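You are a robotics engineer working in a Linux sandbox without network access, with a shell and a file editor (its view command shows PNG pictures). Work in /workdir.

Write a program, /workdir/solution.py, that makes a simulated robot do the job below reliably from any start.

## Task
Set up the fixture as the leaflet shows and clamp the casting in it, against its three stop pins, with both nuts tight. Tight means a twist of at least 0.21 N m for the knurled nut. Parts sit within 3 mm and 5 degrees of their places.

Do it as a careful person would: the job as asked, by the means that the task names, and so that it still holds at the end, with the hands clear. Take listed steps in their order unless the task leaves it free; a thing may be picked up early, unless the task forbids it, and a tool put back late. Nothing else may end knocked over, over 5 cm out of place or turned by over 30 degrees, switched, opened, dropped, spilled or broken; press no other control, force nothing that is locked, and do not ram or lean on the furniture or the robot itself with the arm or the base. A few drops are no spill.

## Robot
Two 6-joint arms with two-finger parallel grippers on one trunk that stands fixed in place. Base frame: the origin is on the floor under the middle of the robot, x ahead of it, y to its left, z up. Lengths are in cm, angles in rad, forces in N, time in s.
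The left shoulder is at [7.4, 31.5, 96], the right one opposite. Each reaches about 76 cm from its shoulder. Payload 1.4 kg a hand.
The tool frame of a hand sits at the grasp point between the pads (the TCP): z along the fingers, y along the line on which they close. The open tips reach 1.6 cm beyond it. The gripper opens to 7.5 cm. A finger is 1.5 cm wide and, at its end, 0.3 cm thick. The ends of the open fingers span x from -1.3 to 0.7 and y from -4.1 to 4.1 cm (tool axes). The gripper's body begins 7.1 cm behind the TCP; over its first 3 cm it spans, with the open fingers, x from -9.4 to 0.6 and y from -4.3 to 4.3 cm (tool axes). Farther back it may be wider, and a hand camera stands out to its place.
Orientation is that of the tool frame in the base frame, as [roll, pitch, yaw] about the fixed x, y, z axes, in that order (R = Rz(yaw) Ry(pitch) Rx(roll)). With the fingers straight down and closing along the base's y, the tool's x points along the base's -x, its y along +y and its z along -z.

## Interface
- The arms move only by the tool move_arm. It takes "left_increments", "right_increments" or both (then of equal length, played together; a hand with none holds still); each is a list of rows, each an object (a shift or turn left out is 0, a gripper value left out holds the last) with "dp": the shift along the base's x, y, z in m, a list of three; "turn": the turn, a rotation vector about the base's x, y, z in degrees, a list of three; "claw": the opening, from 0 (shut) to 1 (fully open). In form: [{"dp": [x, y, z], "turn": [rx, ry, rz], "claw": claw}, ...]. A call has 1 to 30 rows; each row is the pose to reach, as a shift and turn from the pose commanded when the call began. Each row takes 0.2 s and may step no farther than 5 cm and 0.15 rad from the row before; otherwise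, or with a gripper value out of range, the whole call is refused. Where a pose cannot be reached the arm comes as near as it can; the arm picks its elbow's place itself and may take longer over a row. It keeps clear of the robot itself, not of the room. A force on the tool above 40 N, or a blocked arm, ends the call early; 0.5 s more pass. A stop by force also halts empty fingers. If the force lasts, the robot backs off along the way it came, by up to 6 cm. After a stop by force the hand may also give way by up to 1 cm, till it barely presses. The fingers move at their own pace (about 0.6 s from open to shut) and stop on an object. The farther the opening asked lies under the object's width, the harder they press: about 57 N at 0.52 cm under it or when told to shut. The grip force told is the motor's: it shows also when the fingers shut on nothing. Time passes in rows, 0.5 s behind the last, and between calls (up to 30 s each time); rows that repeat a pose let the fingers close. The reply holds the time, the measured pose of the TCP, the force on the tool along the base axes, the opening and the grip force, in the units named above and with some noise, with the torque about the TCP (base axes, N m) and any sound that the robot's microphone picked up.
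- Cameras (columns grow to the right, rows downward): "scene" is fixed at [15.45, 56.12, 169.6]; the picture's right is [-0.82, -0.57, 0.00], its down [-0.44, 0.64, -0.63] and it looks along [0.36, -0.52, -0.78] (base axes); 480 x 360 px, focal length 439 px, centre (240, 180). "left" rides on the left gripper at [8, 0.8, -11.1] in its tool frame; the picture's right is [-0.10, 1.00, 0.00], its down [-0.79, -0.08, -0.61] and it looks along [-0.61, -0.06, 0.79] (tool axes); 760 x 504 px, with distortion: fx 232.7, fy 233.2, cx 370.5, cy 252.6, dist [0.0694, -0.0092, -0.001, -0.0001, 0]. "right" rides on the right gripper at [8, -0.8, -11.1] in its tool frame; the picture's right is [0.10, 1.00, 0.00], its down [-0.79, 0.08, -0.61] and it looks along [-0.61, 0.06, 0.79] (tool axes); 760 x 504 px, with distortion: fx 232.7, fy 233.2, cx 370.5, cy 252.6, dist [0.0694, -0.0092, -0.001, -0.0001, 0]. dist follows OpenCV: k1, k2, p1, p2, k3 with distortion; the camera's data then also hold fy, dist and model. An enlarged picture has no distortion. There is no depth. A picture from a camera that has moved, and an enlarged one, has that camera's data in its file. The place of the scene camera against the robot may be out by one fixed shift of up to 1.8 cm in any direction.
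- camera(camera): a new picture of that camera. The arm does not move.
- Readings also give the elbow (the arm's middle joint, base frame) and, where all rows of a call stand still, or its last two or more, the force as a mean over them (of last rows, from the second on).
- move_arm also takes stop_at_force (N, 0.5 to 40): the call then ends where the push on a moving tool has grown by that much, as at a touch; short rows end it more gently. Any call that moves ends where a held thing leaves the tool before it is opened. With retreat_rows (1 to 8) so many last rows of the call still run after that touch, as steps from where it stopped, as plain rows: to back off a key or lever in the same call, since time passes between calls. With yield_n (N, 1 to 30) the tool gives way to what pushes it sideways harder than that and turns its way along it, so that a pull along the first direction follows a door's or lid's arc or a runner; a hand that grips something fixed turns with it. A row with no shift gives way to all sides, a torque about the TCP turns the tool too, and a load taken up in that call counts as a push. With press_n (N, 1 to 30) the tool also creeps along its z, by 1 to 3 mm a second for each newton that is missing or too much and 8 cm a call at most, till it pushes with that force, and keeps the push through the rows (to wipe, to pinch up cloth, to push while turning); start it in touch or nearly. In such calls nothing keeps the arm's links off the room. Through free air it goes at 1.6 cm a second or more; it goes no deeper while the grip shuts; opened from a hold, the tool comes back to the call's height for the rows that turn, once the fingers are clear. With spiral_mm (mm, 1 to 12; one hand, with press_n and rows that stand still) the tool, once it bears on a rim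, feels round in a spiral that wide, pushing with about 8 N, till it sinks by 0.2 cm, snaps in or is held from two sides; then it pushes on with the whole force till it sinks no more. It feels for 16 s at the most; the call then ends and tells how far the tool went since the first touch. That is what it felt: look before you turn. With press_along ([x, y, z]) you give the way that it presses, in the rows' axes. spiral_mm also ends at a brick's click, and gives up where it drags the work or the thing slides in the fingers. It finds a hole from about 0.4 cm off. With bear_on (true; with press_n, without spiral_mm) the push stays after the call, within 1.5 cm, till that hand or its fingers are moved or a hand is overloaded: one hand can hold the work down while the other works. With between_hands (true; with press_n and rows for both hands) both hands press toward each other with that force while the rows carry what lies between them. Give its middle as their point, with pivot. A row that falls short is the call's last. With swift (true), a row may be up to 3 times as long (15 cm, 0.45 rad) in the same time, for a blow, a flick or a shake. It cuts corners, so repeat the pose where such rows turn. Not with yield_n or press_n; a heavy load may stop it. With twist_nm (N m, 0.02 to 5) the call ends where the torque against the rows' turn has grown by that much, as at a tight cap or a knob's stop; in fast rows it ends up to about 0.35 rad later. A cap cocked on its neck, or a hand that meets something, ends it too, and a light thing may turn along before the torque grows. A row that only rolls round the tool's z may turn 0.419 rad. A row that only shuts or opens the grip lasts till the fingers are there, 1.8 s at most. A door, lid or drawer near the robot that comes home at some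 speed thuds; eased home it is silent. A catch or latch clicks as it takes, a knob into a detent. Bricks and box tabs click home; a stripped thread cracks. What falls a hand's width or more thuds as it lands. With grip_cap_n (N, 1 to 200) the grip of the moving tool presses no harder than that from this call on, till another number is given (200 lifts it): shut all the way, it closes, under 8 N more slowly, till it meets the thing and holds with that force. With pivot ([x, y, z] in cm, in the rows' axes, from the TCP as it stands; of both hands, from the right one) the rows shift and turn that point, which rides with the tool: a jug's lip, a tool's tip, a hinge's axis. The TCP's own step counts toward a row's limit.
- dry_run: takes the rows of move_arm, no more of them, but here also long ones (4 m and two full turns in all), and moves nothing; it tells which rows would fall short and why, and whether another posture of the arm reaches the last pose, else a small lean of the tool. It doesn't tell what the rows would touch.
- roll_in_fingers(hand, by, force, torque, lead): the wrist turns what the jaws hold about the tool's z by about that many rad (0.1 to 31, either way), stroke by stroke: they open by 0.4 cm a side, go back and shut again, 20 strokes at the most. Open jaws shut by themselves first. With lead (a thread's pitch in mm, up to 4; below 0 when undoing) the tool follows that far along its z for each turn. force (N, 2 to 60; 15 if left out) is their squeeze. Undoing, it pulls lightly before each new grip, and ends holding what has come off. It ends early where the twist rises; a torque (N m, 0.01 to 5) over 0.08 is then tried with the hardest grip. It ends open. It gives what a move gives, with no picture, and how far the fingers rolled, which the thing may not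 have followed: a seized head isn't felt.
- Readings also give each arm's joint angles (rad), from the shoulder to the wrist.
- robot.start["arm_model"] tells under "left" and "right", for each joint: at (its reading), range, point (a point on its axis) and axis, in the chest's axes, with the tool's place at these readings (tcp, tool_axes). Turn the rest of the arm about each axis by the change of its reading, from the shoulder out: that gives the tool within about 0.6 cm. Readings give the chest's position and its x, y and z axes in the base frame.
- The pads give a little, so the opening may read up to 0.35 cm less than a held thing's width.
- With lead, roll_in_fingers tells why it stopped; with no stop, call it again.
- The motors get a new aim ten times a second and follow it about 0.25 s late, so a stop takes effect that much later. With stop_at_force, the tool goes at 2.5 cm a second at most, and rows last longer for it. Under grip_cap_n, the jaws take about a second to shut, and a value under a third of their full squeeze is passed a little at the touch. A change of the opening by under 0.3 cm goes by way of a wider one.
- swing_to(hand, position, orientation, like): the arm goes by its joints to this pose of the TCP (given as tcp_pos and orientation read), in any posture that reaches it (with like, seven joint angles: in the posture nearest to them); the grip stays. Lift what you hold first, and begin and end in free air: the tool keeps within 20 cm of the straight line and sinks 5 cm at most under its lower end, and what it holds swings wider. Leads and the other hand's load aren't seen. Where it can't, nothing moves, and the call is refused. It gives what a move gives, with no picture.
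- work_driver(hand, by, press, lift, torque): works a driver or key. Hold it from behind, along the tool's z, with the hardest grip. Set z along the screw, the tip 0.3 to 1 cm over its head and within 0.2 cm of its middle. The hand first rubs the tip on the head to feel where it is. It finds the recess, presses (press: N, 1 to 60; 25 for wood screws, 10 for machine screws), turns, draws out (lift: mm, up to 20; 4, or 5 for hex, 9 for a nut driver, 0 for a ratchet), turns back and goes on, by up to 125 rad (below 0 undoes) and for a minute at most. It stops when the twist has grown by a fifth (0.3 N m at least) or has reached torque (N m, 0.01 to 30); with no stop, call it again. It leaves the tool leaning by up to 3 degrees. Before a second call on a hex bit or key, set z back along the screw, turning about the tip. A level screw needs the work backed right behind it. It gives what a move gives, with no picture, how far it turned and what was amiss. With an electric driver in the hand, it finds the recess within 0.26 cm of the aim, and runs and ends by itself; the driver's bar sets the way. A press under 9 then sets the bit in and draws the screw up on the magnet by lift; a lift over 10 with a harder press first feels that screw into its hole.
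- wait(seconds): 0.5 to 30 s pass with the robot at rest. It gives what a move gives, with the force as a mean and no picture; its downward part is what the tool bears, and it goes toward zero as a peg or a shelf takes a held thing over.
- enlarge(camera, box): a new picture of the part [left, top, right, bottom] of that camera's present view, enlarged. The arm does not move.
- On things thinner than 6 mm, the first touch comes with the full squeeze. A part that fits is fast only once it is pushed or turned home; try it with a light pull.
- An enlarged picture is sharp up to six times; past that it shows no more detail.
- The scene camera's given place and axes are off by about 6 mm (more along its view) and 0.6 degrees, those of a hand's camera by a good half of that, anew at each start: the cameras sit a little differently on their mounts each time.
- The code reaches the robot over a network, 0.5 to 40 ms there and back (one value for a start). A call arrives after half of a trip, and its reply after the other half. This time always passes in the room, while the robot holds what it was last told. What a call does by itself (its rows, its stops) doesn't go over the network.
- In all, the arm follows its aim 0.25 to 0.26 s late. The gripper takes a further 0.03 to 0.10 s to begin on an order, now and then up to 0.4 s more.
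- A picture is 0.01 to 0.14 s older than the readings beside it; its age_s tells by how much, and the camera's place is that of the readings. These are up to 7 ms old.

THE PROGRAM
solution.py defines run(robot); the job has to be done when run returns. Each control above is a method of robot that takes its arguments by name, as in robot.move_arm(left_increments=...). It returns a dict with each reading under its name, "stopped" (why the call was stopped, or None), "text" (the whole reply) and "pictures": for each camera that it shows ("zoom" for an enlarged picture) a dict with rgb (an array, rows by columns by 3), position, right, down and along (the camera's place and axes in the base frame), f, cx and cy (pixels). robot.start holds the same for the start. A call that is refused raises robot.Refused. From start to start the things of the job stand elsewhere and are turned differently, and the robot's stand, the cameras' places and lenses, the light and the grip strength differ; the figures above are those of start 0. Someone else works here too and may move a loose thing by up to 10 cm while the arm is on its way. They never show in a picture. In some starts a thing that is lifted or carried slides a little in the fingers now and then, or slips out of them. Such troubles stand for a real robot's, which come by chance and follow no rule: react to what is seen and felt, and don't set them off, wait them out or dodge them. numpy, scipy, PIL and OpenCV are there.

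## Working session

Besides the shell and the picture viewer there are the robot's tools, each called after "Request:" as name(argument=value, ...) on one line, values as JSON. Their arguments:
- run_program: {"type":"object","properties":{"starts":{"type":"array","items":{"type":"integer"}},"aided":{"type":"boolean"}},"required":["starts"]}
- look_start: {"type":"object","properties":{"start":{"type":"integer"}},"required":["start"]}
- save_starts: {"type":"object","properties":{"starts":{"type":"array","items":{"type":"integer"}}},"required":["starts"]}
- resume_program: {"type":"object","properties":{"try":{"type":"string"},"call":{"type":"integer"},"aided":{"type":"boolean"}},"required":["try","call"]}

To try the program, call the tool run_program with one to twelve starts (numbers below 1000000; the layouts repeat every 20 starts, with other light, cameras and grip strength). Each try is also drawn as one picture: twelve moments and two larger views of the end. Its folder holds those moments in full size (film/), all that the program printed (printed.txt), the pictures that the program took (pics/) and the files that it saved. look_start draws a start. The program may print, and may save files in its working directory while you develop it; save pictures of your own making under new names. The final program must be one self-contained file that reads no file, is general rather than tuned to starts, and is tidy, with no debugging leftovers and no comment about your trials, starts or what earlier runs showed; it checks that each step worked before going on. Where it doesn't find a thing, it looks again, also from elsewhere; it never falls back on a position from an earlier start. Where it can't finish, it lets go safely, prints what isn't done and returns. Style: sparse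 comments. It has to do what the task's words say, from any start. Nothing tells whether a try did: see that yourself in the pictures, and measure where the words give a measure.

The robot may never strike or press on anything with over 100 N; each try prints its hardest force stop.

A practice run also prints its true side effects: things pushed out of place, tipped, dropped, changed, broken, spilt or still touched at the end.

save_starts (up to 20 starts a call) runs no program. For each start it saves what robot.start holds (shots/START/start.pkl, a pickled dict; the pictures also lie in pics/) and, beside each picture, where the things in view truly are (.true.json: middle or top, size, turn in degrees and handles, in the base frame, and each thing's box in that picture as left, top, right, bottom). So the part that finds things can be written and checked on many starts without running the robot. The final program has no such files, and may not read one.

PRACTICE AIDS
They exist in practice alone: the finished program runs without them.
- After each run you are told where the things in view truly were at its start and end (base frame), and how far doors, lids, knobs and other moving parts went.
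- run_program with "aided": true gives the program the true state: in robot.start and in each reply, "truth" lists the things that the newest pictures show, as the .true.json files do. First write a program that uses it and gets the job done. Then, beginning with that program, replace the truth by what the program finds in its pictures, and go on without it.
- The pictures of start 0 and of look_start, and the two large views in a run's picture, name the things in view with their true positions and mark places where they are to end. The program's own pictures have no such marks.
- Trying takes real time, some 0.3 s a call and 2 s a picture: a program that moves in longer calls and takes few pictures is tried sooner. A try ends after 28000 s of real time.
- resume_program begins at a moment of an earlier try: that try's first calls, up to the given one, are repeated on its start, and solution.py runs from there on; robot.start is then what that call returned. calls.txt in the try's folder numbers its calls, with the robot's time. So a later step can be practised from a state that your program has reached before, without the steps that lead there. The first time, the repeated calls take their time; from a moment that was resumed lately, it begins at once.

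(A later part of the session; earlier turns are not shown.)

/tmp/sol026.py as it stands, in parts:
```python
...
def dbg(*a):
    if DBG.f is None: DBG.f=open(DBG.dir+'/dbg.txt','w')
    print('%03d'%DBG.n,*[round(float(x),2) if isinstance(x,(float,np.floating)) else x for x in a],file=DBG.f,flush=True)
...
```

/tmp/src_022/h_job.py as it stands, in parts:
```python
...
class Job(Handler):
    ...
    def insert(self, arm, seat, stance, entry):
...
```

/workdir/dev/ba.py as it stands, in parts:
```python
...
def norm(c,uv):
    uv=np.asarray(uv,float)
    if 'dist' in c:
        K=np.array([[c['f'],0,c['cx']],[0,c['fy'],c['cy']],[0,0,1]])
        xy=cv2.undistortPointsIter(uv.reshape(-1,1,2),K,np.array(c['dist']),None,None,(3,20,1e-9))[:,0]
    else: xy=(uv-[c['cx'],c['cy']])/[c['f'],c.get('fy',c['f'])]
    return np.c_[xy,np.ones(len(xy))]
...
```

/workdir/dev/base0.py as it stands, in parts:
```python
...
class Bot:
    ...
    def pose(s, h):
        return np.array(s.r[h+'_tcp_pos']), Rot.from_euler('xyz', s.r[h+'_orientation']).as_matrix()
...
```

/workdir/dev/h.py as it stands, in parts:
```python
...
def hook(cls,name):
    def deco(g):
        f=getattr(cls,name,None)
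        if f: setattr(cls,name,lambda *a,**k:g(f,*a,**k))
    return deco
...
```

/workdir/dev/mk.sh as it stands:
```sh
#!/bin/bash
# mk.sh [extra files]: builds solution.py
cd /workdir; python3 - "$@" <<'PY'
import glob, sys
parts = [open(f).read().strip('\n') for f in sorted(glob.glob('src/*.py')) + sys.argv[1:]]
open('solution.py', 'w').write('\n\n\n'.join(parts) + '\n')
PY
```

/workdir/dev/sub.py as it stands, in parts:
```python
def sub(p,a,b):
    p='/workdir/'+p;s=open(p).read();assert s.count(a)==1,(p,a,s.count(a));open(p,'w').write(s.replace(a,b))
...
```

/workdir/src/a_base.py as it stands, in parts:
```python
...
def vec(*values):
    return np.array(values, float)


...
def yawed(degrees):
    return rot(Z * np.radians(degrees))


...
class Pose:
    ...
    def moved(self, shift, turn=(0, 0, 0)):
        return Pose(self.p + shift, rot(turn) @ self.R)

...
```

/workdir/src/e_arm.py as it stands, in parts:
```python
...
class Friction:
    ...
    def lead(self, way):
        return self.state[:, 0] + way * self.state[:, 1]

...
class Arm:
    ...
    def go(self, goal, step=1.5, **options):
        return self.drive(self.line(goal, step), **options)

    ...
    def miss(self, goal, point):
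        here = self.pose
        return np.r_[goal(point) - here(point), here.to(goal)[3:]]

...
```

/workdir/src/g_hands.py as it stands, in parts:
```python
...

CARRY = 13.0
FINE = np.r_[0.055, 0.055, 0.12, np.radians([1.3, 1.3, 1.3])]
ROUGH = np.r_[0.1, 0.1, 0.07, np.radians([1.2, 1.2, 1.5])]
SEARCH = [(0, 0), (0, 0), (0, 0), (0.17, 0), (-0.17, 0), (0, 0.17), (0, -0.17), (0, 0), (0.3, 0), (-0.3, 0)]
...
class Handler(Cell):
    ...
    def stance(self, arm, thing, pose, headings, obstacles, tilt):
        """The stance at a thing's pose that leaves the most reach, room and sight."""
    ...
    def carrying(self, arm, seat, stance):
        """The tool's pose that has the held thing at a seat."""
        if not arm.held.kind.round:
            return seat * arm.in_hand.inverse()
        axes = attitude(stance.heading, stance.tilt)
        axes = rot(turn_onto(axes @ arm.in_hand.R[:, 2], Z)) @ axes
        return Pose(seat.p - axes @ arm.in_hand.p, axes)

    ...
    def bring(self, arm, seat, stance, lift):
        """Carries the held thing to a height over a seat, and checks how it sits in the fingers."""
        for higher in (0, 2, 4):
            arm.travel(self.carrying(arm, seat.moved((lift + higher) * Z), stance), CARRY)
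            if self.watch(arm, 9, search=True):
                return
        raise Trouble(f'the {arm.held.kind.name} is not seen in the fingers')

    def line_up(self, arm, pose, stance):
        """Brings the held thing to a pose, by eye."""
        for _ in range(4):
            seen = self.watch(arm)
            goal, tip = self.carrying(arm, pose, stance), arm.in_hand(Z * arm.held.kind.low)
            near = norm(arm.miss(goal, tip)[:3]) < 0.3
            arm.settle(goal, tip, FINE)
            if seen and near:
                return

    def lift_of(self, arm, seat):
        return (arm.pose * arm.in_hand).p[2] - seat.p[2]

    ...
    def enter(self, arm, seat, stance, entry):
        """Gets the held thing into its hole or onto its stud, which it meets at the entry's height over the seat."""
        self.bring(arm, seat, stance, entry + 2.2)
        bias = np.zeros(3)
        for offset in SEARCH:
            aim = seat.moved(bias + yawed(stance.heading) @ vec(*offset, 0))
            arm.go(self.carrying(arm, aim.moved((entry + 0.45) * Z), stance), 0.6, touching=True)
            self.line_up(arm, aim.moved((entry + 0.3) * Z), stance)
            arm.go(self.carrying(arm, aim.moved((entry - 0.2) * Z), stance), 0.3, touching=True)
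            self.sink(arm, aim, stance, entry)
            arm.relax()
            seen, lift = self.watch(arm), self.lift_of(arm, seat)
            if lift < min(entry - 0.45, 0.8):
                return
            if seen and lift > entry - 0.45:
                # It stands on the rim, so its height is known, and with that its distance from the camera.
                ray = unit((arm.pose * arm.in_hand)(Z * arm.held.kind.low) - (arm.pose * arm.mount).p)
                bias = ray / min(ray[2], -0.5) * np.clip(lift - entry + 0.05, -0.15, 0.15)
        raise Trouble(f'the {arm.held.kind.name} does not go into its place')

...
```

```bash
cd /workdir; python3 - <<'E'
import glob,re,numpy as np
np.set_printoptions(precision=2,suppress=True,linewidth=200)
R=[];big=[]
for f in sorted(glob.glob('runs/03[0-9]*/dbg.txt')+glob.glob('runs/04*/dbg.txt')):
    step=''
    for l in open(f):
        if 'STEP' in l: step=' '.join(l.split()[2:4])
        m=re.search(r'travel (\w) \[([^\]]*)\] elb (\S+) fr \[([^\]]*)\]',l)
        if m:
            v=np.array(m[2].split(),float);fr=np.array(m[4].split(),float);R.append(np.r_[np.linalg.norm(v[:3]),fr])
            if R[-1][0]>0.7: big.append((f[5:17],step,l.strip()[:170]))
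R=np.array(R);print(len(R),np.percentile(R[:,0],[50,90,97,99,100]));print(np.percentile(R[:,1:],[0,5,50,95,100],axis=0))
for b in big: print(*b)
E
grep -h -B3 "grip [1-9]" runs/035_*/dbg.txt | grep lift | awk '{print}' | sed 's/[][]//g' | awk '{d=sqrt($4*$4+$5*$5); print d, $0}' | sort -n | tail -8
```

```text
1533 [0.25 0.47 0.7  1.04 1.62]
[[-0.5  -0.53 -0.85 -0.57 -0.43 -0.35]
 [-0.24 -0.2  -0.4  -0.24 -0.22 -0.21]
 [-0.04  0.09 -0.08 -0.02 -0.01 -0.02]
 [ 0.1   0.38  0.21  0.24  0.16  0.17]
 [ 0.28  1.01  0.45  0.51  0.49  0.34]]
030_start2/d casting 427.6 286   travel r [ 0.58  0.07 -0.85 -0.29 -0.01 -0.18] elb 0.8 fr [-0.12 -0.10  0.00 -0.10  0.02 -0.06] [ 0.19  0.66  0.49  0.43  0.42  0.38]
030_start2/d far strap 333   travel l [ 0.36 -0.11  0.63 -0.34 -1.23  0.30] elb 0.87 fr [ 0.08 -0.10  0.08 -0.16  0.23  0.07] [ 0.14  0.55  0.50  0.64  0.27  0.29]
030_start3/d casting 435.0 302   travel r [ 0.09 -0.07 -1.33 -0.11  0.25 -0.25] elb 0.74 fr [ 0.07 -0.11  0.16 -0.09  0.01  0.08] [ 0.23  0.66  0.57  0.49  0.34  0.24]
030_start3/d far strap 353   travel l [ 0.31 -0.44  0.54 -0.61 -1.17  0.27] elb 0.8 fr [-0.20  0.02 -0.61  0.20  0.04 -0.02] [ 0.32  0.75  0.70  0.55  0.51  0.26]
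031_start1/d rest pad 054   travel l [-0.19  0.07 -0.91  0.09  1.00  0.21] elb 0.85 fr [-0.04  0.61 -0.29  0.26 -0.24 -0.20] [ 0.19  0.81  0.54  0.39  0.35  0.20]
031_start1/d rest pad 059   travel l [ 0.31  0.06  0.69 -0.02 -0.87  0.19] elb 1.06 fr [ 0.04  0.43 -0.36  0.28 -0.19 -0.12] [ 0.24  0.69  0.52  0.40  0.37  0.22]
031_start1/d rest pad 079   travel l [-0.33 -0.05 -1.49 -0.54  1.51  0.05] elb 0.83 fr [-0.10  0.19 -0.07  0.10 -0.30 -0.15] [ 0.26  0.52  0.48  0.46  0.33  0.16]
031_start1/d rest pad 099   travel l [-0.19 -0.18 -0.94 -0.17  1.19  0.02] elb 0.85 fr [-0.06  0.25 -0.00  0.06 -0.26 -0.23] [ 0.24  0.71  0.51  0.42  0.19  0.16]
031_start3/d far knurled 596   travel l [-0.21  0.11 -1.05  1.16  1.85 -0.40] elb 0.73 fr [ 0.12  0.30 -0.23 -0.05 -0.00  0.12] [ 0.24  0.72  0.60  0.21  0.26  0.28]
032_start4/d rest pad 138   travel r [-0.16 -0.14 -1.13 -0.04  1.26 -0.15] elb 0.86 fr [-0.05  0.45 -0.11  0.07 -0.01 -0.03] [ 0.22  0.68  0.41  0.46  0.34  0.24]
032_start4/d rest pad 313   travel l [ 0.56 -0.07  0.48  0.06 -0.91 -0.16] elb 2.65 fr [ 0.00 -0.13 -0.04  0.03 -0.23  0.00] [ 0.14  0.63  0.41  0.48  0.37  0.20]
032_start4/d rest pad 376   travel l [-0.29  0.23 -1.07  0.98  0.98  0.28] elb 0.85 fr [-0.08  0.26  0.31 -0.01 -0.21 -0.20] [ 0.35  0.51  0.44  0.49  0.20  0.17]
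032_start4/d rest pad 396   travel l [-0.02  0.26 -0.91  0.75  0.15  0.23] elb 0.78 fr [-0.04  0.11  0.27  0.06 -0.16 -0.12] [ 0.28  0.66  0.42  0.57  0.22  0.22]
032_start4/d stop pin 554   travel l [-0.85 -0.23 -1.32 -0.07  3.26 -0.67] elb 0.68 fr [-0.07  0.21  0.06  0.12 -0.04 -0.09] [ 0.26  0.90  0.52  0.57  0.26  0.33]
032_start6/d stop pin 352   travel l [-0.14 -0.29  0.64 -0.24 -0.83 -0.28] elb 0.73 fr [-0.33 -0.24  0.24 -0.24 -0.24 -0.35] [ 0.44  0.65  0.28  0.57  0.40  0.23]
032_start6/d stop pin 543   travel l [ 0.01  0.07  0.76  0.56 -0.28  0.08] elb 0.79 fr [-0.20  1.01 -0.49 -0.18 -0.32 -0.08] [ 0.29  0.82  0.46  0.42  0.60  0.27]
032_start6/d stop pin 549   travel l [ 0.09  0.16  0.74  1.28  3.30 -0.77] elb 0.73 fr [-0.29  0.55 -0.45 -0.07 -0.34 -0.03] [ 0.35  0.88  0.57  0.34  0.59  0.23]
032_start6/d stop pin 559   travel l [ 0.53 -0.33  0.94 -0.06 -1.49 -0.63] elb 2.08 fr [-0.29  0.69 -0.30  0.36 -0.09 -0.19] [ 0.35  0.98  0.46  0.59  0.62  0.22]
033_start7/d casting 456.6 362   travel r [-0.28 -0.27 -0.70 -1.28  1.28  0.43] elb 0.72 fr [ 0.06  0.44 -0.38  0.28 -0.05  0.19] [ 0.16  0.70  0.57  0.25  0.40  0.18]
033_start7/d casting 456.6 468   travel r [ 0.10  0.04 -0.72  0.04  0.58  0.43] elb 0.77 fr [-0.02 -0.01 -0.12  0.18  0.11  0.12] [ 0.18  0.52  0.45  0.34  0.19  0.16]
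033_start8/d stop pin 159   travel l [ 0.72 -0.31  0.98 -0.95 -1.62  0.19] elb 0.9 fr [ 0.06 -0.11 -0.35  0.12  0.14 -0.04] [ 0.16  0.82  0.34  0.36  0.22  0.18]
033_start8/d casting 472.7 431   travel r [ 0.18  0.12  0.89 -0.00 -0.72 -0.13] elb 0.8 fr [-0.06  0.42 -0.33 -0.05 -0.12 -0.10] [ 0.20  0.51  0.26  0.21  0.20  0.16]
034_start10/ casting 478.8 381   travel r [ 0.05  0.17  0.71  0.27 -0.72  0.28] elb 0.87 fr [-0.08  0.16 -0.18  0.07 -0.11 -0.07] [ 0.28  0.96  0.64  0.42  0.32  0.33]
034_start11/ casting 419.4 311   travel r [ 0.93 -0.16  0.86 -0.51 -3.06 -0.22] elb 2.56 fr [-0.03  0.25 -0.26 -0.18  0.01  0.13] [ 0.20  0.70  0.59  0.30  0.38  0.42]
034_start11/ casting 419.4 332   travel r [ 0.19 -0.18 -1.60 -0.99  0.66  0.14] elb 0.76 fr [-0.00  0.22 -0.16 -0.43  0.09  0.10] [ 0.15  0.59  0.62  0.47  0.35  0.33]
035_start100 casting 466.0 314   travel r [ 0.39  0.03 -0.69 -0.29 -0.15 -0.24] elb 0.83 fr [-0.03 -0.02  0.00 -0.16  0.04  0.00] [ 0.24  0.66  0.40  0.51  0.44  0.44]
035_start105 casting 493.5 334   travel r [ 0.32 -0.33 -0.59 -0.25  0.04 -0.29] elb 0.78 fr [-0.01  0.20 -0.01 -0.08 -0.11  0.05] [ 0.31  0.64  0.53  0.44  0.39  0.37]
035_start109 rest pad 070   travel l [ 0.61 -0.10  0.84 -0.68 -1.58  0.38] elb 0.74 fr [-0.06 -0.07 -0.08 -0.12 -0.08 -0.01] [ 0.20  0.87  0.49  0.51  0.25  0.22]
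038_start103 far strap 203   travel r [-0.30  0.07 -1.21  0.29  1.08  0.21] elb 0.87 fr [ 0.03  0.57 -0.14  0.00  0.02 -0.01] [ 0.15  0.69  0.69  0.41  0.20  0.16]
039_start7/d far strap 341   travel r [-0.56  0.02 -0.88  0.89  1.37 -0.41] elb 0.85 fr [ 0.01  0.22 -0.16  0.06 -0.07 -0.10] [ 0.18  0.95  0.43  0.42  0.29  0.28]
039_start7/d far strap 382   travel l [ 0.12 -0.33  0.69 -0.89 -0.68 -0.08] elb 0.79 fr [-0.01  0.03 -0.12  0.09  0.03  0.07] [ 0.25  0.78  0.41  0.50  0.26  0.35]
039_start7/d near strap 455   travel r [-0.11 -0.01 -1.03 -0.17  1.06  0.34] elb 0.89 fr [ 0.13  0.24 -0.10  0.12 -0.07  0.14] [ 0.24  0.67  0.46  0.57  0.41  0.16]
039_start8/d stop pin 146   travel l [ 0.46 -0.27  1.13 -0.81 -0.95 -0.02] elb 0.89 fr [-0.05  0.27 -0.48 -0.03  0.01 -0.04] [ 0.20  0.81  0.52  0.27  0.26  0.16]
039_start8/d far strap 359   travel l [ 0.50 -0.15  0.72 -0.67 -0.40 -0.02] elb 0.88 fr [ 0.07  0.46 -0.47 -0.03  0.07  0.05] [ 0.14  0.71  0.57  0.31  0.20  0.18]
039_start8/d near strap 416   travel l [-0.11  0.19 -0.81 -0.16  1.45  0.16] elb 2.0 fr [-0.03  0.22 -0.41 -0.39 -0.02 -0.14] [ 0.18  0.77  0.43  0.23  0.31  0.28]
042_start2/d finding the 052   travel r [ 0.01 -0.01  1.03  0.28 -0.30  0.38] elb 1.05 fr [ 0.01  0.48  0.14 -0.51  0.06  0.26] [ 0.14  1.07  0.59  0.83  0.36  0.45]
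042_start2/d finding the 055   travel r [ 0.11 -0.08  0.78  0.02 -0.18  0.17] elb 1.44 fr [ 0.01  0.27  0.03 -0.38  0.06  0.26] [ 0.14  1.00  0.55  0.79  0.36  0.45]
042_start2/d finding the 105   travel r [-0.15 -0.17  1.07  0.50 -0.11  0.10] elb 1.04 fr [ 0.04  0.45  0.32 -0.57  0.06  0.14] [ 0.24  1.14  0.68  0.99  0.46  0.39]
042_start2/d finding the 108   travel r [-0.00 -0.07  0.88  0.24  0.06  0.20] elb 1.04 fr [-0.01  0.25  0.26 -0.45  0.06  0.14] [ 0.22  1.08  0.66  0.95  0.46  0.39]
042_start2/d finding the 183   travel r [-0.37  0.25 -1.49  0.60  1.83  0.79] elb 0.85 fr [-0.13  0.15  0.03 -0.08 -0.13 -0.02] [ 0.29  0.76  0.62  0.75  0.19  0.20]
042_start2/d finding the 198   travel r [-0.10 -0.07 -0.99  0.28  1.00 -0.06] elb 0.85 fr [-0.14  0.23 -0.11  0.21 -0.11  0.04] [ 0.30  0.74  0.53  0.64  0.27  0.24]
042_start2/d finding the 220   travel r [ 0.05  0.43 -0.62  0.18  0.79  0.87] elb 0.87 fr [-0.23  0.47 -0.25  0.32 -0.22 -0.16] [ 0.31  0.62  0.50  0.45  0.24  0.21]
042_start2/d finding the 231   travel r [-0.29  0.02 -0.97 -0.11  1.59  0.28] elb 0.7 fr [-0.13  0.16 -0.06  0.27 -0.01  0.05] [ 0.36  0.53  0.47  0.47  0.27  0.22]
042_start3/d finding the 173   travel r [-0.13 -0.09  0.75  0.36 -0.20 -0.45] elb 1.05 fr [-0.01  0.24  0.33 -0.42 -0.07 -0.03] [ 0.23  0.92  0.53  0.59  0.49  0.28]
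042_start3/d finding the 211   travel r [ 0.11  0.18  0.68  4.81 -7.53 -1.21] elb 2.57 fr [-0.16 -0.11  0.15 -0.02  0.08 -0.05] [ 0.30  0.58  0.41  0.57  0.46  0.30]
042_start3/d finding the 233   travel r [ 0.46  0.23  0.52 -0.08 -1.33  0.43] elb 2.6 fr [ 0.11 -0.09  0.09 -0.25  0.05  0.22] [ 0.26  0.72  0.36  0.62  0.59  0.37]
0.176918 182   lift 0.26  0.13 -0.12
0.19 045   lift -0.07  0.19  0.00
0.205913 128   lift -0.15  0.18 -0.10
0.208806 443   lift -0.06 -0.20  0.06
0.21 394   lift -0.03  0.21  0.00
0.212132 367   lift -0.03  0.21 -0.03
0.237697 132   lift -0.2  0.22 -0.09
0.404475 241   lift 0.04  0.40 -0.06
```

```bash
cd /workdir; cat -n src/h_strays.py | sed -n 150,399p
```

```text
   150	        """Where a missing part may lie: first where something has changed, then wherever it seems to show."""
   151	        yield from self.novelties(kind)
   152	        for arm, number in [(home, 0), (home, 1), (home.other, 0), (home, 2), (home, 3), (home.other, 1)]:
   153	            self.park(arm.other)
   154	            self.take_viewpoint(arm, VIEWPOINTS[number])
   155	            self.locate_from_afar(arm)
   156	            found = []
   157	            for x, y in AREAS:
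   158	                spot = vec(x, y * arm.sign, -1)
   159	                view = arm.look(spot, 19)
   160	                found += self.sightings(arm, view, kind, spot, 14, 0.19, kind.tumbles, 1.0)
   161	            yield from (thing.middle for thing in distinct(found, view, 0.9)[:3])
   162	
   163	    def hunt(self, home, kind):
   164	        tried = []
   165	        for spot in self.likely_spots(home, kind):
   166	            if all(norm(spot - other) > 2.5 for other in tried):
   167	                tried.append(spot)
   168	                if self.examine(home, kind, spot):
   169	                    return True
   170	        return False
   171	
   172	
   173	class Retriever(Finder):
   174	    """Takes up parts however they lie, and stands them up within reach."""
   175	
   176	    def __init__(self, robot):
   177	        super().__init__(robot)
   178	        self.given_up, self.moves_made = set(), []
   179	
   180	    def room(self, arm, tool, openings, obstacles):
   181	        """How far the hand stays from other things at a pose, with any of these openings."""
   182	        room = 0.6
   183	        for hand in (arm.hand(tool, opening) for opening in openings):
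   184	            corners = tool(np.vstack([solid.points for solid in hand.solids]))
   185	            leeway = 0.45 - 0.05 * np.linalg.norm(corners - tool(PINCH), axis=1).clip(None, 12)
   186	            ground = min((block.distance(corners) + leeway).min() for block in self.blocks + [BENCH_TOP])
   187	            room = min(room, hand.distance(obstacles).min(), ground + 0.15, ELBOW_ROOM - np.abs(corners[:, 1]).max())
   188	        return room
   189	
   190	    def ease(self, arm, tool, posture, opening, obstacles):
   191	        """How well the hand can take a pose: the room that it has, less what it misses the pose by."""
   192	        miss = arm.solve(tool, posture)[1]
   193	        return (self.room(arm, tool, [opening], obstacles) if miss < 0.3 else 0) - 5 * miss
   194	
   195	    def holding(self, thing, hold, heading, tilt):
   196	        """The tool's pose that has the fingertips well down beside a thing. A strap on edge is held higher up."""
   197	        centre, depth = thing.pose(hold.point), 0.05 if thing.kind is STRAP and hold.lengthwise else 0.7
   198	        tool = pinching(centre, heading, tilt)
   199	        lowest = tool([(x, 0, FINGER[0][0]) for x in FINGER[0][1:3]])[:, 2].min()
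   200	        return tool.moved((max(thing.heights.min() + 0.2, centre[2] - depth) - lowest) * Z)
   201	
   202	    def grasp(self, arm, thing, hold, tool, obstacles):
   203	        """Rates taking a thing by a hold with the tool at a pose."""
   204	        kind, in_hand = thing.kind, tool.inverse() * thing.pose
   205	        skin, turn = in_hand(kind.skin), kind.straightening(in_hand.R, hold.lengthwise)
   206	        in_hand = in_hand.turned_about(in_hand(hold.point), turn)
   207	        options = []
   208	        for spare in (2, 1):
   209	            opening = min(hold.width + spare, OPENING)
   210	            room = min(self.room(arm, tool, (hold.width, opening), obstacles),
   211	                       0.2 + arm.hand(Pose(), opening).distance(skin).min())
   212	            options.append((room + 0.1 * (spare - 2), opening))
   213	        room, opening = max(options)
   214	        lever = max(1, kind.size / 3) if hold.lengthwise else 1
   215	        merit = room - lever * norm(turn) - 0.1 * (hold is not kind.holds[0])
   216	        if hold.width < kind.width and not hold.lengthwise:
   217	            merit -= 0.15 + 2 * (arm.hand(Pose(), hold.width + 0.3).distance(in_hand(kind.head)).min() < 0.15)
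   218	        return Grasp(merit, room, tool, opening, hold, in_hand)
   219	
   220	    def reaching(self, arm, thing, heading, tilt, posture):
   221	        """The tilt at which the arm reaches a thing, raised by a little if that helps."""
   222	        for tilt in range(tilt, tilt + 15, 4):
   223	            miss = arm.solve(self.holding(thing, thing.kind.holds[0], heading, tilt), posture)[1]
   224	            if not 0.2 < miss < 4 or tilt < 0:
   225	                break
   226	        return tilt if miss < 0.2 else None
   227	
   228	    def grasps(self, arm, thing):
   229	        """The best grasps of a thing as it lies, two for each way that it can sit in the hand."""
   230	        kind, middle, options = thing.kind, thing.middle, []
   231	        posture, obstacles = arm.easy_posture(middle), self.obstacles(vec(*middle[:2], BENCH), thing)
   232	        lie = bearing(thing.pose.R[:, 2 if kind.round else 0])
   233	        for heading, tilt in itertools.product(lie + np.arange(0, 360, 15), TILTS):
   234	            axes = attitude(heading, tilt)
   235	            holds = [hold for hold in kind.holds
   236	                     if norm(kind.straightening(axes.T @ thing.pose.R, hold.lengthwise)) < 0.55]
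   237	            if not holds or abs(wrap(heading - arm.facing(middle))) > 135:
   238	                continue
   239	            tilt = self.reaching(arm, thing, heading, tilt, posture)
   240	            if tilt is None:
   241	                continue
   242	            cost = 0.2 * self.hidden(arm, thing, pinching(middle, heading, tilt)) + 0.15 * self.missed(middle, axes)
   243	            # The fingers' broad side still covers a hold when they stand a little off it.
   244	            aside = yawed(heading)[:, 0] * (0.45 if tilt > 20 else -0.45)
   245	            for shift, hold in itertools.product((0, 1), holds):
   246	                tool = self.holding(thing, hold, heading, tilt).moved(shift * aside)
   247	                grasp = self.grasp(arm, thing, hold, tool, obstacles)
   248	                grasp.merit -= cost + 0.1 * shift
   249	                options.append(grasp)
   250	                if grasp.room > 0.55:
   251	                    break
   252	        groups = {}
   253	        for grasp in sorted(options, key=lambda grasp: -grasp.merit):
   254	            axes = grasp.in_hand.R[:, 2:] if kind.round else grasp.in_hand.R
   255	            groups.setdefault((grasp.hold, *(5 * axes).round().flat), []).append(grasp)
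   256	        return [grasp for group in groups.values() for grasp in group[:2] if grasp.merit > -1][:90]
   257	
   258	    def beds(self, arm, kind, spot):
   259	        """For each direction in which a part may lie on a spot, how easily it is stood up from there."""
   260	        posture, obstacles, beds = arm.easy_posture(spot), self.obstacles(spot), {}
   261	        for heading in range(0, 360, 15):
   262	            thing = Thing(kind, kind.lying(spot, yawed(heading) @ rot(Y * np.pi / 2)))
   263	            tool = self.holding(thing, kind.holds[0], heading, TILTS[-1])
   264	            beds[heading] = self.ease(arm, tool, posture, kind.width + 2, obstacles)
   265	        return beds
   266	
   267	    def free_spots(self, arm, kind):
   268	        """Where an arm may put a part down, the roomiest spot first."""
   269	        if kind not in SUPPLY[arm.side]:
   270	            return [STAGE]
   271	
   272	        def room(spot):
   273	            around = self.bodies() + (self.blocks if spot[2] < 0 else [])
   274	            return min(min(body.distance(spot + 0.5 * Z) for body in around) - kind.size / 2, 4)
   275	
   276	        spots = sorted((vec(x, y * arm.sign, z) for x, y, z in SHELVES if z < 0 or kind.round), key=room, reverse=True)
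   277	        return spots[:1] + [spot for spot in spots[1:] if room(spot) > 1.0]
   278	
   279	    def laying(self, kind, in_hand, spot, axes):
   280	        """The tool's pose that rests a held part on a spot, with about these axes."""
   281	        axis = axes @ in_hand.R[:, 2]
   282	        for goal in (Z, axis * vec(1, 1, 0)):
   283	            if angle_between(axis, goal) < 14:
   284	                axes = rot(turn_onto(axis, goal)) @ axes
   285	        return kind.lying(spot, axes @ in_hand.R) * in_hand.inverse()
   286	
   287	    def promise(self, kind, axes, beds):
   288	        """How much is gained when a part is put down with these axes."""
   289	        lean = angle_between(axes[:, 2], Z)
   290	        if lean < kind.steady + 9:
   291	            return 3 - lean / 90 - (0 if kind.round else abs(bearing(axes[:, 0])) / 90 + 2 * abs(axes[2, 0]))
   292	        if abs(lean - 90) < 9 and beds:
   293	            nearest = round(bearing(axes[:, 2]) / 15) * 15
   294	            return 1 + np.clip(min(beds[(nearest + side) % 360] for side in (-15, 0, 15)) + beds[nearest % 360], 0, 1.2)
   295	        return 0.0
   296	
   297	    def moves(self, arm, kind, grasps, spot):
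   298	        """The merits of grasps with the tool's axes for putting a part down on a spot, the best first."""
   299	        beds, moves = self.beds(arm, kind, spot) if kind.round else None, []
   300	        leans = (0, -45, 45) if kind is STRAP else (0,)
   301	        for heading, tilt, lean in itertools.product(range(0, 360, 15), TILTS, leans):
   302	            axes = yawed(heading) @ rot(X * np.radians(lean)) @ attitude(0, tilt)
   303	            swing = abs(wrap(heading - arm.facing(spot)))
   304	            repeats = sum(other is kind and norm(rotvec(tried @ axes.T)) < 0.4 for other, tried in self.moves_made)
   305	            cost = (swing + abs(tilt - 25) + abs(lean)) / 600 + 0.1 * repeats
   306	            for grasp in grasps if swing < 125 else ():
   307	                safety = 2.7 * min(grasp.merit, 0.45) + 0.2 * grasp.merit
   308	                moves.append((self.promise(kind, axes @ grasp.in_hand.R, beds) + safety - cost, grasp, axes))
   309	        return sorted(moves, key=lambda move: -move[0])[:400]
   310	
   311	    def best_move(self, arm, thing):
   312	        """The grasp of a thing and the spot and tool's axes for putting it down that gain most."""
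   313	        kind, grasps, best = thing.kind, self.grasps(arm, thing), None
   314	        self.loose.remove(thing)
   315	        for spot in self.free_spots(arm, kind) if grasps else ():
   316	            posture, obstacles = arm.easy_posture(spot), self.obstacles(spot)
   317	            for merit, grasp, axes in self.moves(arm, kind, grasps, spot):
   318	                if best and merit <= best[0]:
   319	                    break
   320	                tool = self.laying(kind, grasp.in_hand, spot, axes)
   321	                if self.ease(arm, tool, posture, grasp.opening, obstacles) > 0.3:
   322	                    best = merit, grasp, spot, axes
   323	        self.loose.insert(0, thing)
   324	        return best and best[1:]
   325	
   326	    def put_down(self, arm, spot, axes):
   327	        """Rests the held thing on a spot and lets go of it."""
   328	        kind, opening = arm.held.kind, min(arm.width + 1.6, OPENING)
   329	        arm.travel(self.laying(kind, arm.in_hand, spot + 3 * Z, axes), CARRY)
   330	        self.locate_from_afar(arm)
   331	        self.fit_held(arm, arm.look((arm.pose * arm.in_hand)(kind.holds[0].point), kind.frame + 3.5), search=True)
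   332	        arm.go(self.laying(kind, arm.in_hand, spot + 0.6 * Z, axes), 0.6)
   333	        arm.settle(self.laying(kind, arm.in_hand, spot + 0.4 * Z, axes), PINCH, ROUGH * vec(3, 3, 2, 1, 1, 2))
   334	        arm.go(self.laying(kind, arm.in_hand, spot, axes), 0.3, push=(PINCH, -0.8 * Z))
   335	        return self.let_go(arm, opening)
   336	
   337	    def rearrange(self, home, thing):
   338	        """Moves a thing toward standing upright, and within reach of the arm that needs it."""
   339	        for arm in (home, home.other):
   340	            move = self.best_move(arm, thing)
   341	            if move:
   342	                grasp, spot, axes = move
   343	                if self.take(arm, thing, grasp.tool, grasp.opening, grasp.hold, press=1.0):
   344	                    self.moves_made.append((thing.kind, axes))
   345	                    self.examine(home, thing.kind, self.put_down(arm, spot, axes).middle)
   346	                else:
   347	                    self.review(arm, thing)
   348	                return
   349	        self.loose.remove(thing)
   350	        self.misses.append((thing.middle, DOWN))
   351	        raise Trouble(f'the {thing.kind.name} lies where no hand can take it')
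   352	
   353	    def review(self, arm, thing):
   354	        """Looks afresh at a thing that could not be taken."""
   355	        self.loose.remove(thing)
   356	        self.misses.append((thing.middle, arm.pose.R))
   357	        self.examine(arm, thing.kind, thing.middle)
   358	
   359	    def next_of(self, arm, kind):
   360	        """The part of a kind to take next. One that is missing is looked for first, as it may lie in the way."""
   361	        def spare():
   362	            return next((thing for thing in self.loose if thing.kind is kind), None)
   363	
   364	        count = sum(thing.kind is kind for thing in self.loose + self.placed)
   365	        if count < kind.count and not (spare() and (kind, count) in self.given_up) and not self.hunt(arm, kind):
   366	            self.given_up.add((kind, count))
   367	        if not spare():
   368	            raise Trouble(f'no {kind.name} is found')
   369	        return spare()
   370	
   371	    def fetch(self, arm, kind, seat):
   372	        """Takes up a part of a kind, from wherever it lies. Gives the stance for its seat."""
   373	        for _ in range(10):
   374	            thing = self.next_of(arm, kind)
   375	            upright = thing.pose.lean < (35 if kind is CASTING else 12) and (kind.round or abs(thing.pose.yaw) < 45)
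   376	            handy = upright and self.missed(thing.middle) % 3 < 2
   377	            first, last = self.plan(arm, thing, seat) if handy else (None, None)
   378	            if not handy or first.merit < -0.3:
   379	                self.rearrange(arm, thing)
   380	            elif self.pick(arm, thing, first):
   381	                return last
   382	            else:
   383	                self.review(arm, thing)
   384	        raise Trouble(f'no {kind.name} can be taken')
   385	
   386	    def free_hands(self):
   387	        """Puts down what the fingers still hold, and takes both hands out of the way."""
   388	        for arm in (self.left, self.right):
   389	            if arm.held and arm.width > 0.3:
   390	                spot = self.free_spots(arm, arm.held.kind)[0]
   391	                tilt = np.clip(angle_between(arm.pose.R[:, 2], -Z), 10, 45)
   392	                self.put_down(arm, spot, attitude(arm.facing(spot), tilt))
   393	            arm.held, arm.load = None, 0.0
   394	            if arm.opening == 0:
   395	                arm.grip(min(arm.width + 1.6, OPENING), grip_cap_n=200)
   396	            if arm.pose.p[2] < CARRY:
   397	                arm.go(arm.pose.moved((CARRY - arm.pose.p[2]) * Z), touching=True)
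   398	        for arm in (self.left, self.right):
   399	            self.park(arm)
```

```bash
cd /workdir; cp -r src /tmp/src043; cat dev/sub.py; python3 - <<'E'
import sys;sys.path.insert(0,'dev')
from sub import sub
sub('src/g_hands.py','''        """Brings the held thing to a pose, by eye."""''','''        """Brings the held thing to a pose, by eye. Tells whether it has got there."""''')
sub('src/g_hands.py','''            if seen and near:
                return

''','''            if seen and near:
                break
        return norm(arm.miss(goal, tip)[:2]) < ASIDE

''')
sub('src/g_hands.py','''CARRY = 13.0
''','''CARRY = 13.0
ASIDE = 0.5
''')
sub('src/g_hands.py','''        self.bring(arm, seat, stance, entry + 2.2)
        bias = np.zeros(3)
        for offset in SEARCH:
            aim = seat.moved(bias + yawed(stance.heading) @ vec(*offset, 0))
            arm.go(self.carrying(arm, aim.moved((entry + 0.45) * Z), stance), 0.6, touching=True)
            self.line_up(arm, aim.moved((entry + 0.3) * Z), stance)
''','''        bias, astray = np.zeros(3), True
        for offset in SEARCH:
            if astray:
                self.bring(arm, seat, stance, entry + 2.2)
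            aim = seat.moved(bias + yawed(stance.heading) @ vec(*offset, 0))
            arm.go(self.carrying(arm, aim.moved((entry + 0.45) * Z), stance), 0.6, touching=True)
            astray = not self.line_up(arm, aim.moved((entry + 0.3) * Z), stance)
            if astray:
                arm.adrift = True
                continue
''')
sub('src/g_hands.py','''            if lift < min(entry - 0.45, 0.8):
                return
            if seen and lift > entry - 0.45:
''','''            astray = norm((arm.held.pose.p - seat.p)[:2]) > ASIDE
            if not astray and lift < min(entry - 0.45, 0.8):
                return
            if seen and lift > entry - 0.45:
''')
E
cat > dev/x19.py <<'E'
@hook(Friction,'learn')
def _(f,fr,way,lead,travel):
    s=np.degrees(lead-fr.lead(way));f(fr,way,lead,travel);dbg('   learn',''.join('-0+'[int(w)+1] for w in way),'%.2f'%travel,s,'m',np.degrees(fr.state[:,0]),'w',np.degrees(fr.state[:,1]))
E
grep -n "weight" src/d_parts.py; dev/mk.sh dev/h.py dev/x19.py; python3 -c "import solution"
```

```text
def sub(p,a,b):
    p='/workdir/'+p;s=open(p).read();assert s.count(a)==1,(p,a,s.count(a));open(p,'w').write(s.replace(a,b))
def between(p,a,b,new):
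    p='/workdir/'+p;s=open(p).read();i=s.index(a);j=s.index(b,i) if b else len(s);open(p,'w').write(s[:i]+new+s[j:])
83:                 turns=(0,), slants=((),), weight=0.0, balance=(0, 0, 0)):
88:        self.weight, self.balance = weight, vec(*balance)
157:             turns=range(-24, 25, 8), slants=(range(0, 360, 12), (-25, 0, 25), range(-28, 29, 14)), weight=1.2)
163:    slants=(range(-16, 17, 8), range(-24, 37, 12), range(-24, 25, 12)), weight=6.7, balance=(0.15, 3.6, 1.1))
```

Request:
run_program(starts=[110,111])

```text
start 110: the program ran to its end; ended at 1294 s after 677 calls; force stops 0; side effects: none; picture: runs/044_start110/film.png
truly, at the start (base frame, cm): rest pad middle [53.3, 31.7, 76.0], turned -90.0 degrees; rest pad middle [53.3, 22.7, 76.0], turned -90.0 degrees; rest pad middle [58.7, 27.2, 76.0], turned -90.0 degrees; stop pin middle [58.7, 31.7, 77.3], turned -90.0 degrees; stop pin middle [58.8, 18.3, 77.3], turned -90.0 degrees; stop pin middle [53.3, 18.3, 77.3], turned -90.0 degrees; heel post middle [53.3, 27.2, 77.1], turned -90.0 degrees; heel post middle [58.7, 22.8, 77.1], turned -90.0 degrees; master casting middle [50.6, -24.4, 76.3], turned -100.0 degrees; strap clamp middle [55.4, -36.5, 76.2], turned -89.0 degrees; thick washer middle [53.4, 39.5, 76.1], turned -90.0 degrees; strap clamp middle [56.4, -44.1, 76.2], turned -90.0 degrees; thick washer middle [58.6, 39.5, 76.1], turned -90.0 degrees; knurled nut middle [44.5, 29.7, 74.9], turned -67.0 degrees; knurled nut middle [42.2, 23.3, 74.9], turned -109.0 degrees
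truly, at the end (base frame, cm): rest pad middle [52.0, -6.0, 76.0], turned -129.0 degrees; rest pad middle [55.9, 3.5, 76.0], turned -79.0 degrees; rest pad middle [48.1, 3.5, 76.0], turned -103.0 degrees; stop pin middle [50.0, -9.3, 77.3], turned -130.0 degrees; stop pin middle [57.8, 7.2, 77.3], turned -83.0 degrees; stop pin middle [57.8, -5.5, 77.3], turned -95.0 degrees; heel post middle [61.8, 3.5, 77.1], turned -96.0 degrees; heel post middle [42.2, 3.5, 77.1], turned -102.0 degrees; master casting middle [52.1, -0.1, 79.7], turned -90.0 degrees; strap clamp middle [58.9, 3.5, 79.6], turned -90.0 degrees; thick washer middle [58.9, 3.5, 80.5], turned -128.0 degrees; strap clamp middle [45.1, 3.6, 79.6], turned 90.0 degrees; thick washer middle [45.1, 3.5, 80.5], turned -180.0 degrees; knurled nut middle [45.1, 3.5, 81.7], turned -147.0 degrees; knurled nut middle [58.9, 3.5, 81.7], turned -178.0 degrees
The casting is clamped against its stop pins, and both nuts are tight.

start 111: the program ran to its end; ended at 1201 s after 652 calls; force stops 0; side effects: none; picture: runs/044_start111/film.png
truly, at the start (base frame, cm): rest pad middle [53.3, 31.7, 76.0], turned -90.0 degrees; rest pad middle [53.3, 22.7, 76.0], turned -90.0 degrees; rest pad middle [58.7, 27.2, 76.0], turned -90.0 degrees; stop pin middle [58.7, 31.7, 77.3], turned -90.0 degrees; stop pin middle [58.8, 18.3, 77.3], turned -90.0 degrees; stop pin middle [53.3, 18.3, 77.3], turned -90.0 degrees; heel post middle [53.3, 27.2, 77.1], turned -90.0 degrees; heel post middle [58.7, 22.8, 77.1], turned -90.0 degrees; master casting middle [49.6, -23.1, 76.3], turned -90.0 degrees; strap clamp middle [55.8, -36.8, 76.2], turned -94.0 degrees; thick washer middle [53.4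, 39.5, 76.1], turned -90.0 degrees; strap clamp middle [56.8, -43.6, 76.2], turned -81.0 degrees; thick washer middle [58.6, 39.5, 76.1], turned -90.0 degrees; knurled nut middle [40.4, 18.0, 74.9], turned -92.0 degrees; knurled nut middle [44.6, 22.9, 74.9], turned -99.0 degrees
truly, at the end (base frame, cm): rest pad middle [52.0, -6.0, 76.0], turned -130.0 degrees; rest pad middle [55.9, 3.5, 76.0], turned -79.0 degrees; rest pad middle [48.1, 3.5, 76.0], turned -102.0 degrees; stop pin middle [50.0, -9.3, 77.3], turned -137.0 degrees; stop pin middle [57.8, 7.2, 77.3], turned -84.0 degrees; stop pin middle [57.8, -5.5, 77.3], turned -125.0 degrees; heel post middle [61.8, 3.5, 77.1], turned -96.0 degrees; heel post middle [42.2, 3.5, 77.1], turned -101.0 degrees; master casting middle [52.1, -0.1, 79.7], turned -91.0 degrees; strap clamp middle [59.0, 3.5, 79.6], turned -90.0 degrees; thick washer middle [58.9, 3.5, 80.5], turned -128.0 degrees; strap clamp middle [45.1, 3.5, 79.6], turned 90.0 degrees; thick washer middle [45.0, 3.5, 80.5], turned -179.0 degrees; knurled nut middle [58.9, 3.5, 81.7], turned -150.0 degrees; knurled nut middle [45.1, 3.5, 81.7], turned -165.0 degrees
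The casting is clamped against its stop pins, and both nuts are tight.
```

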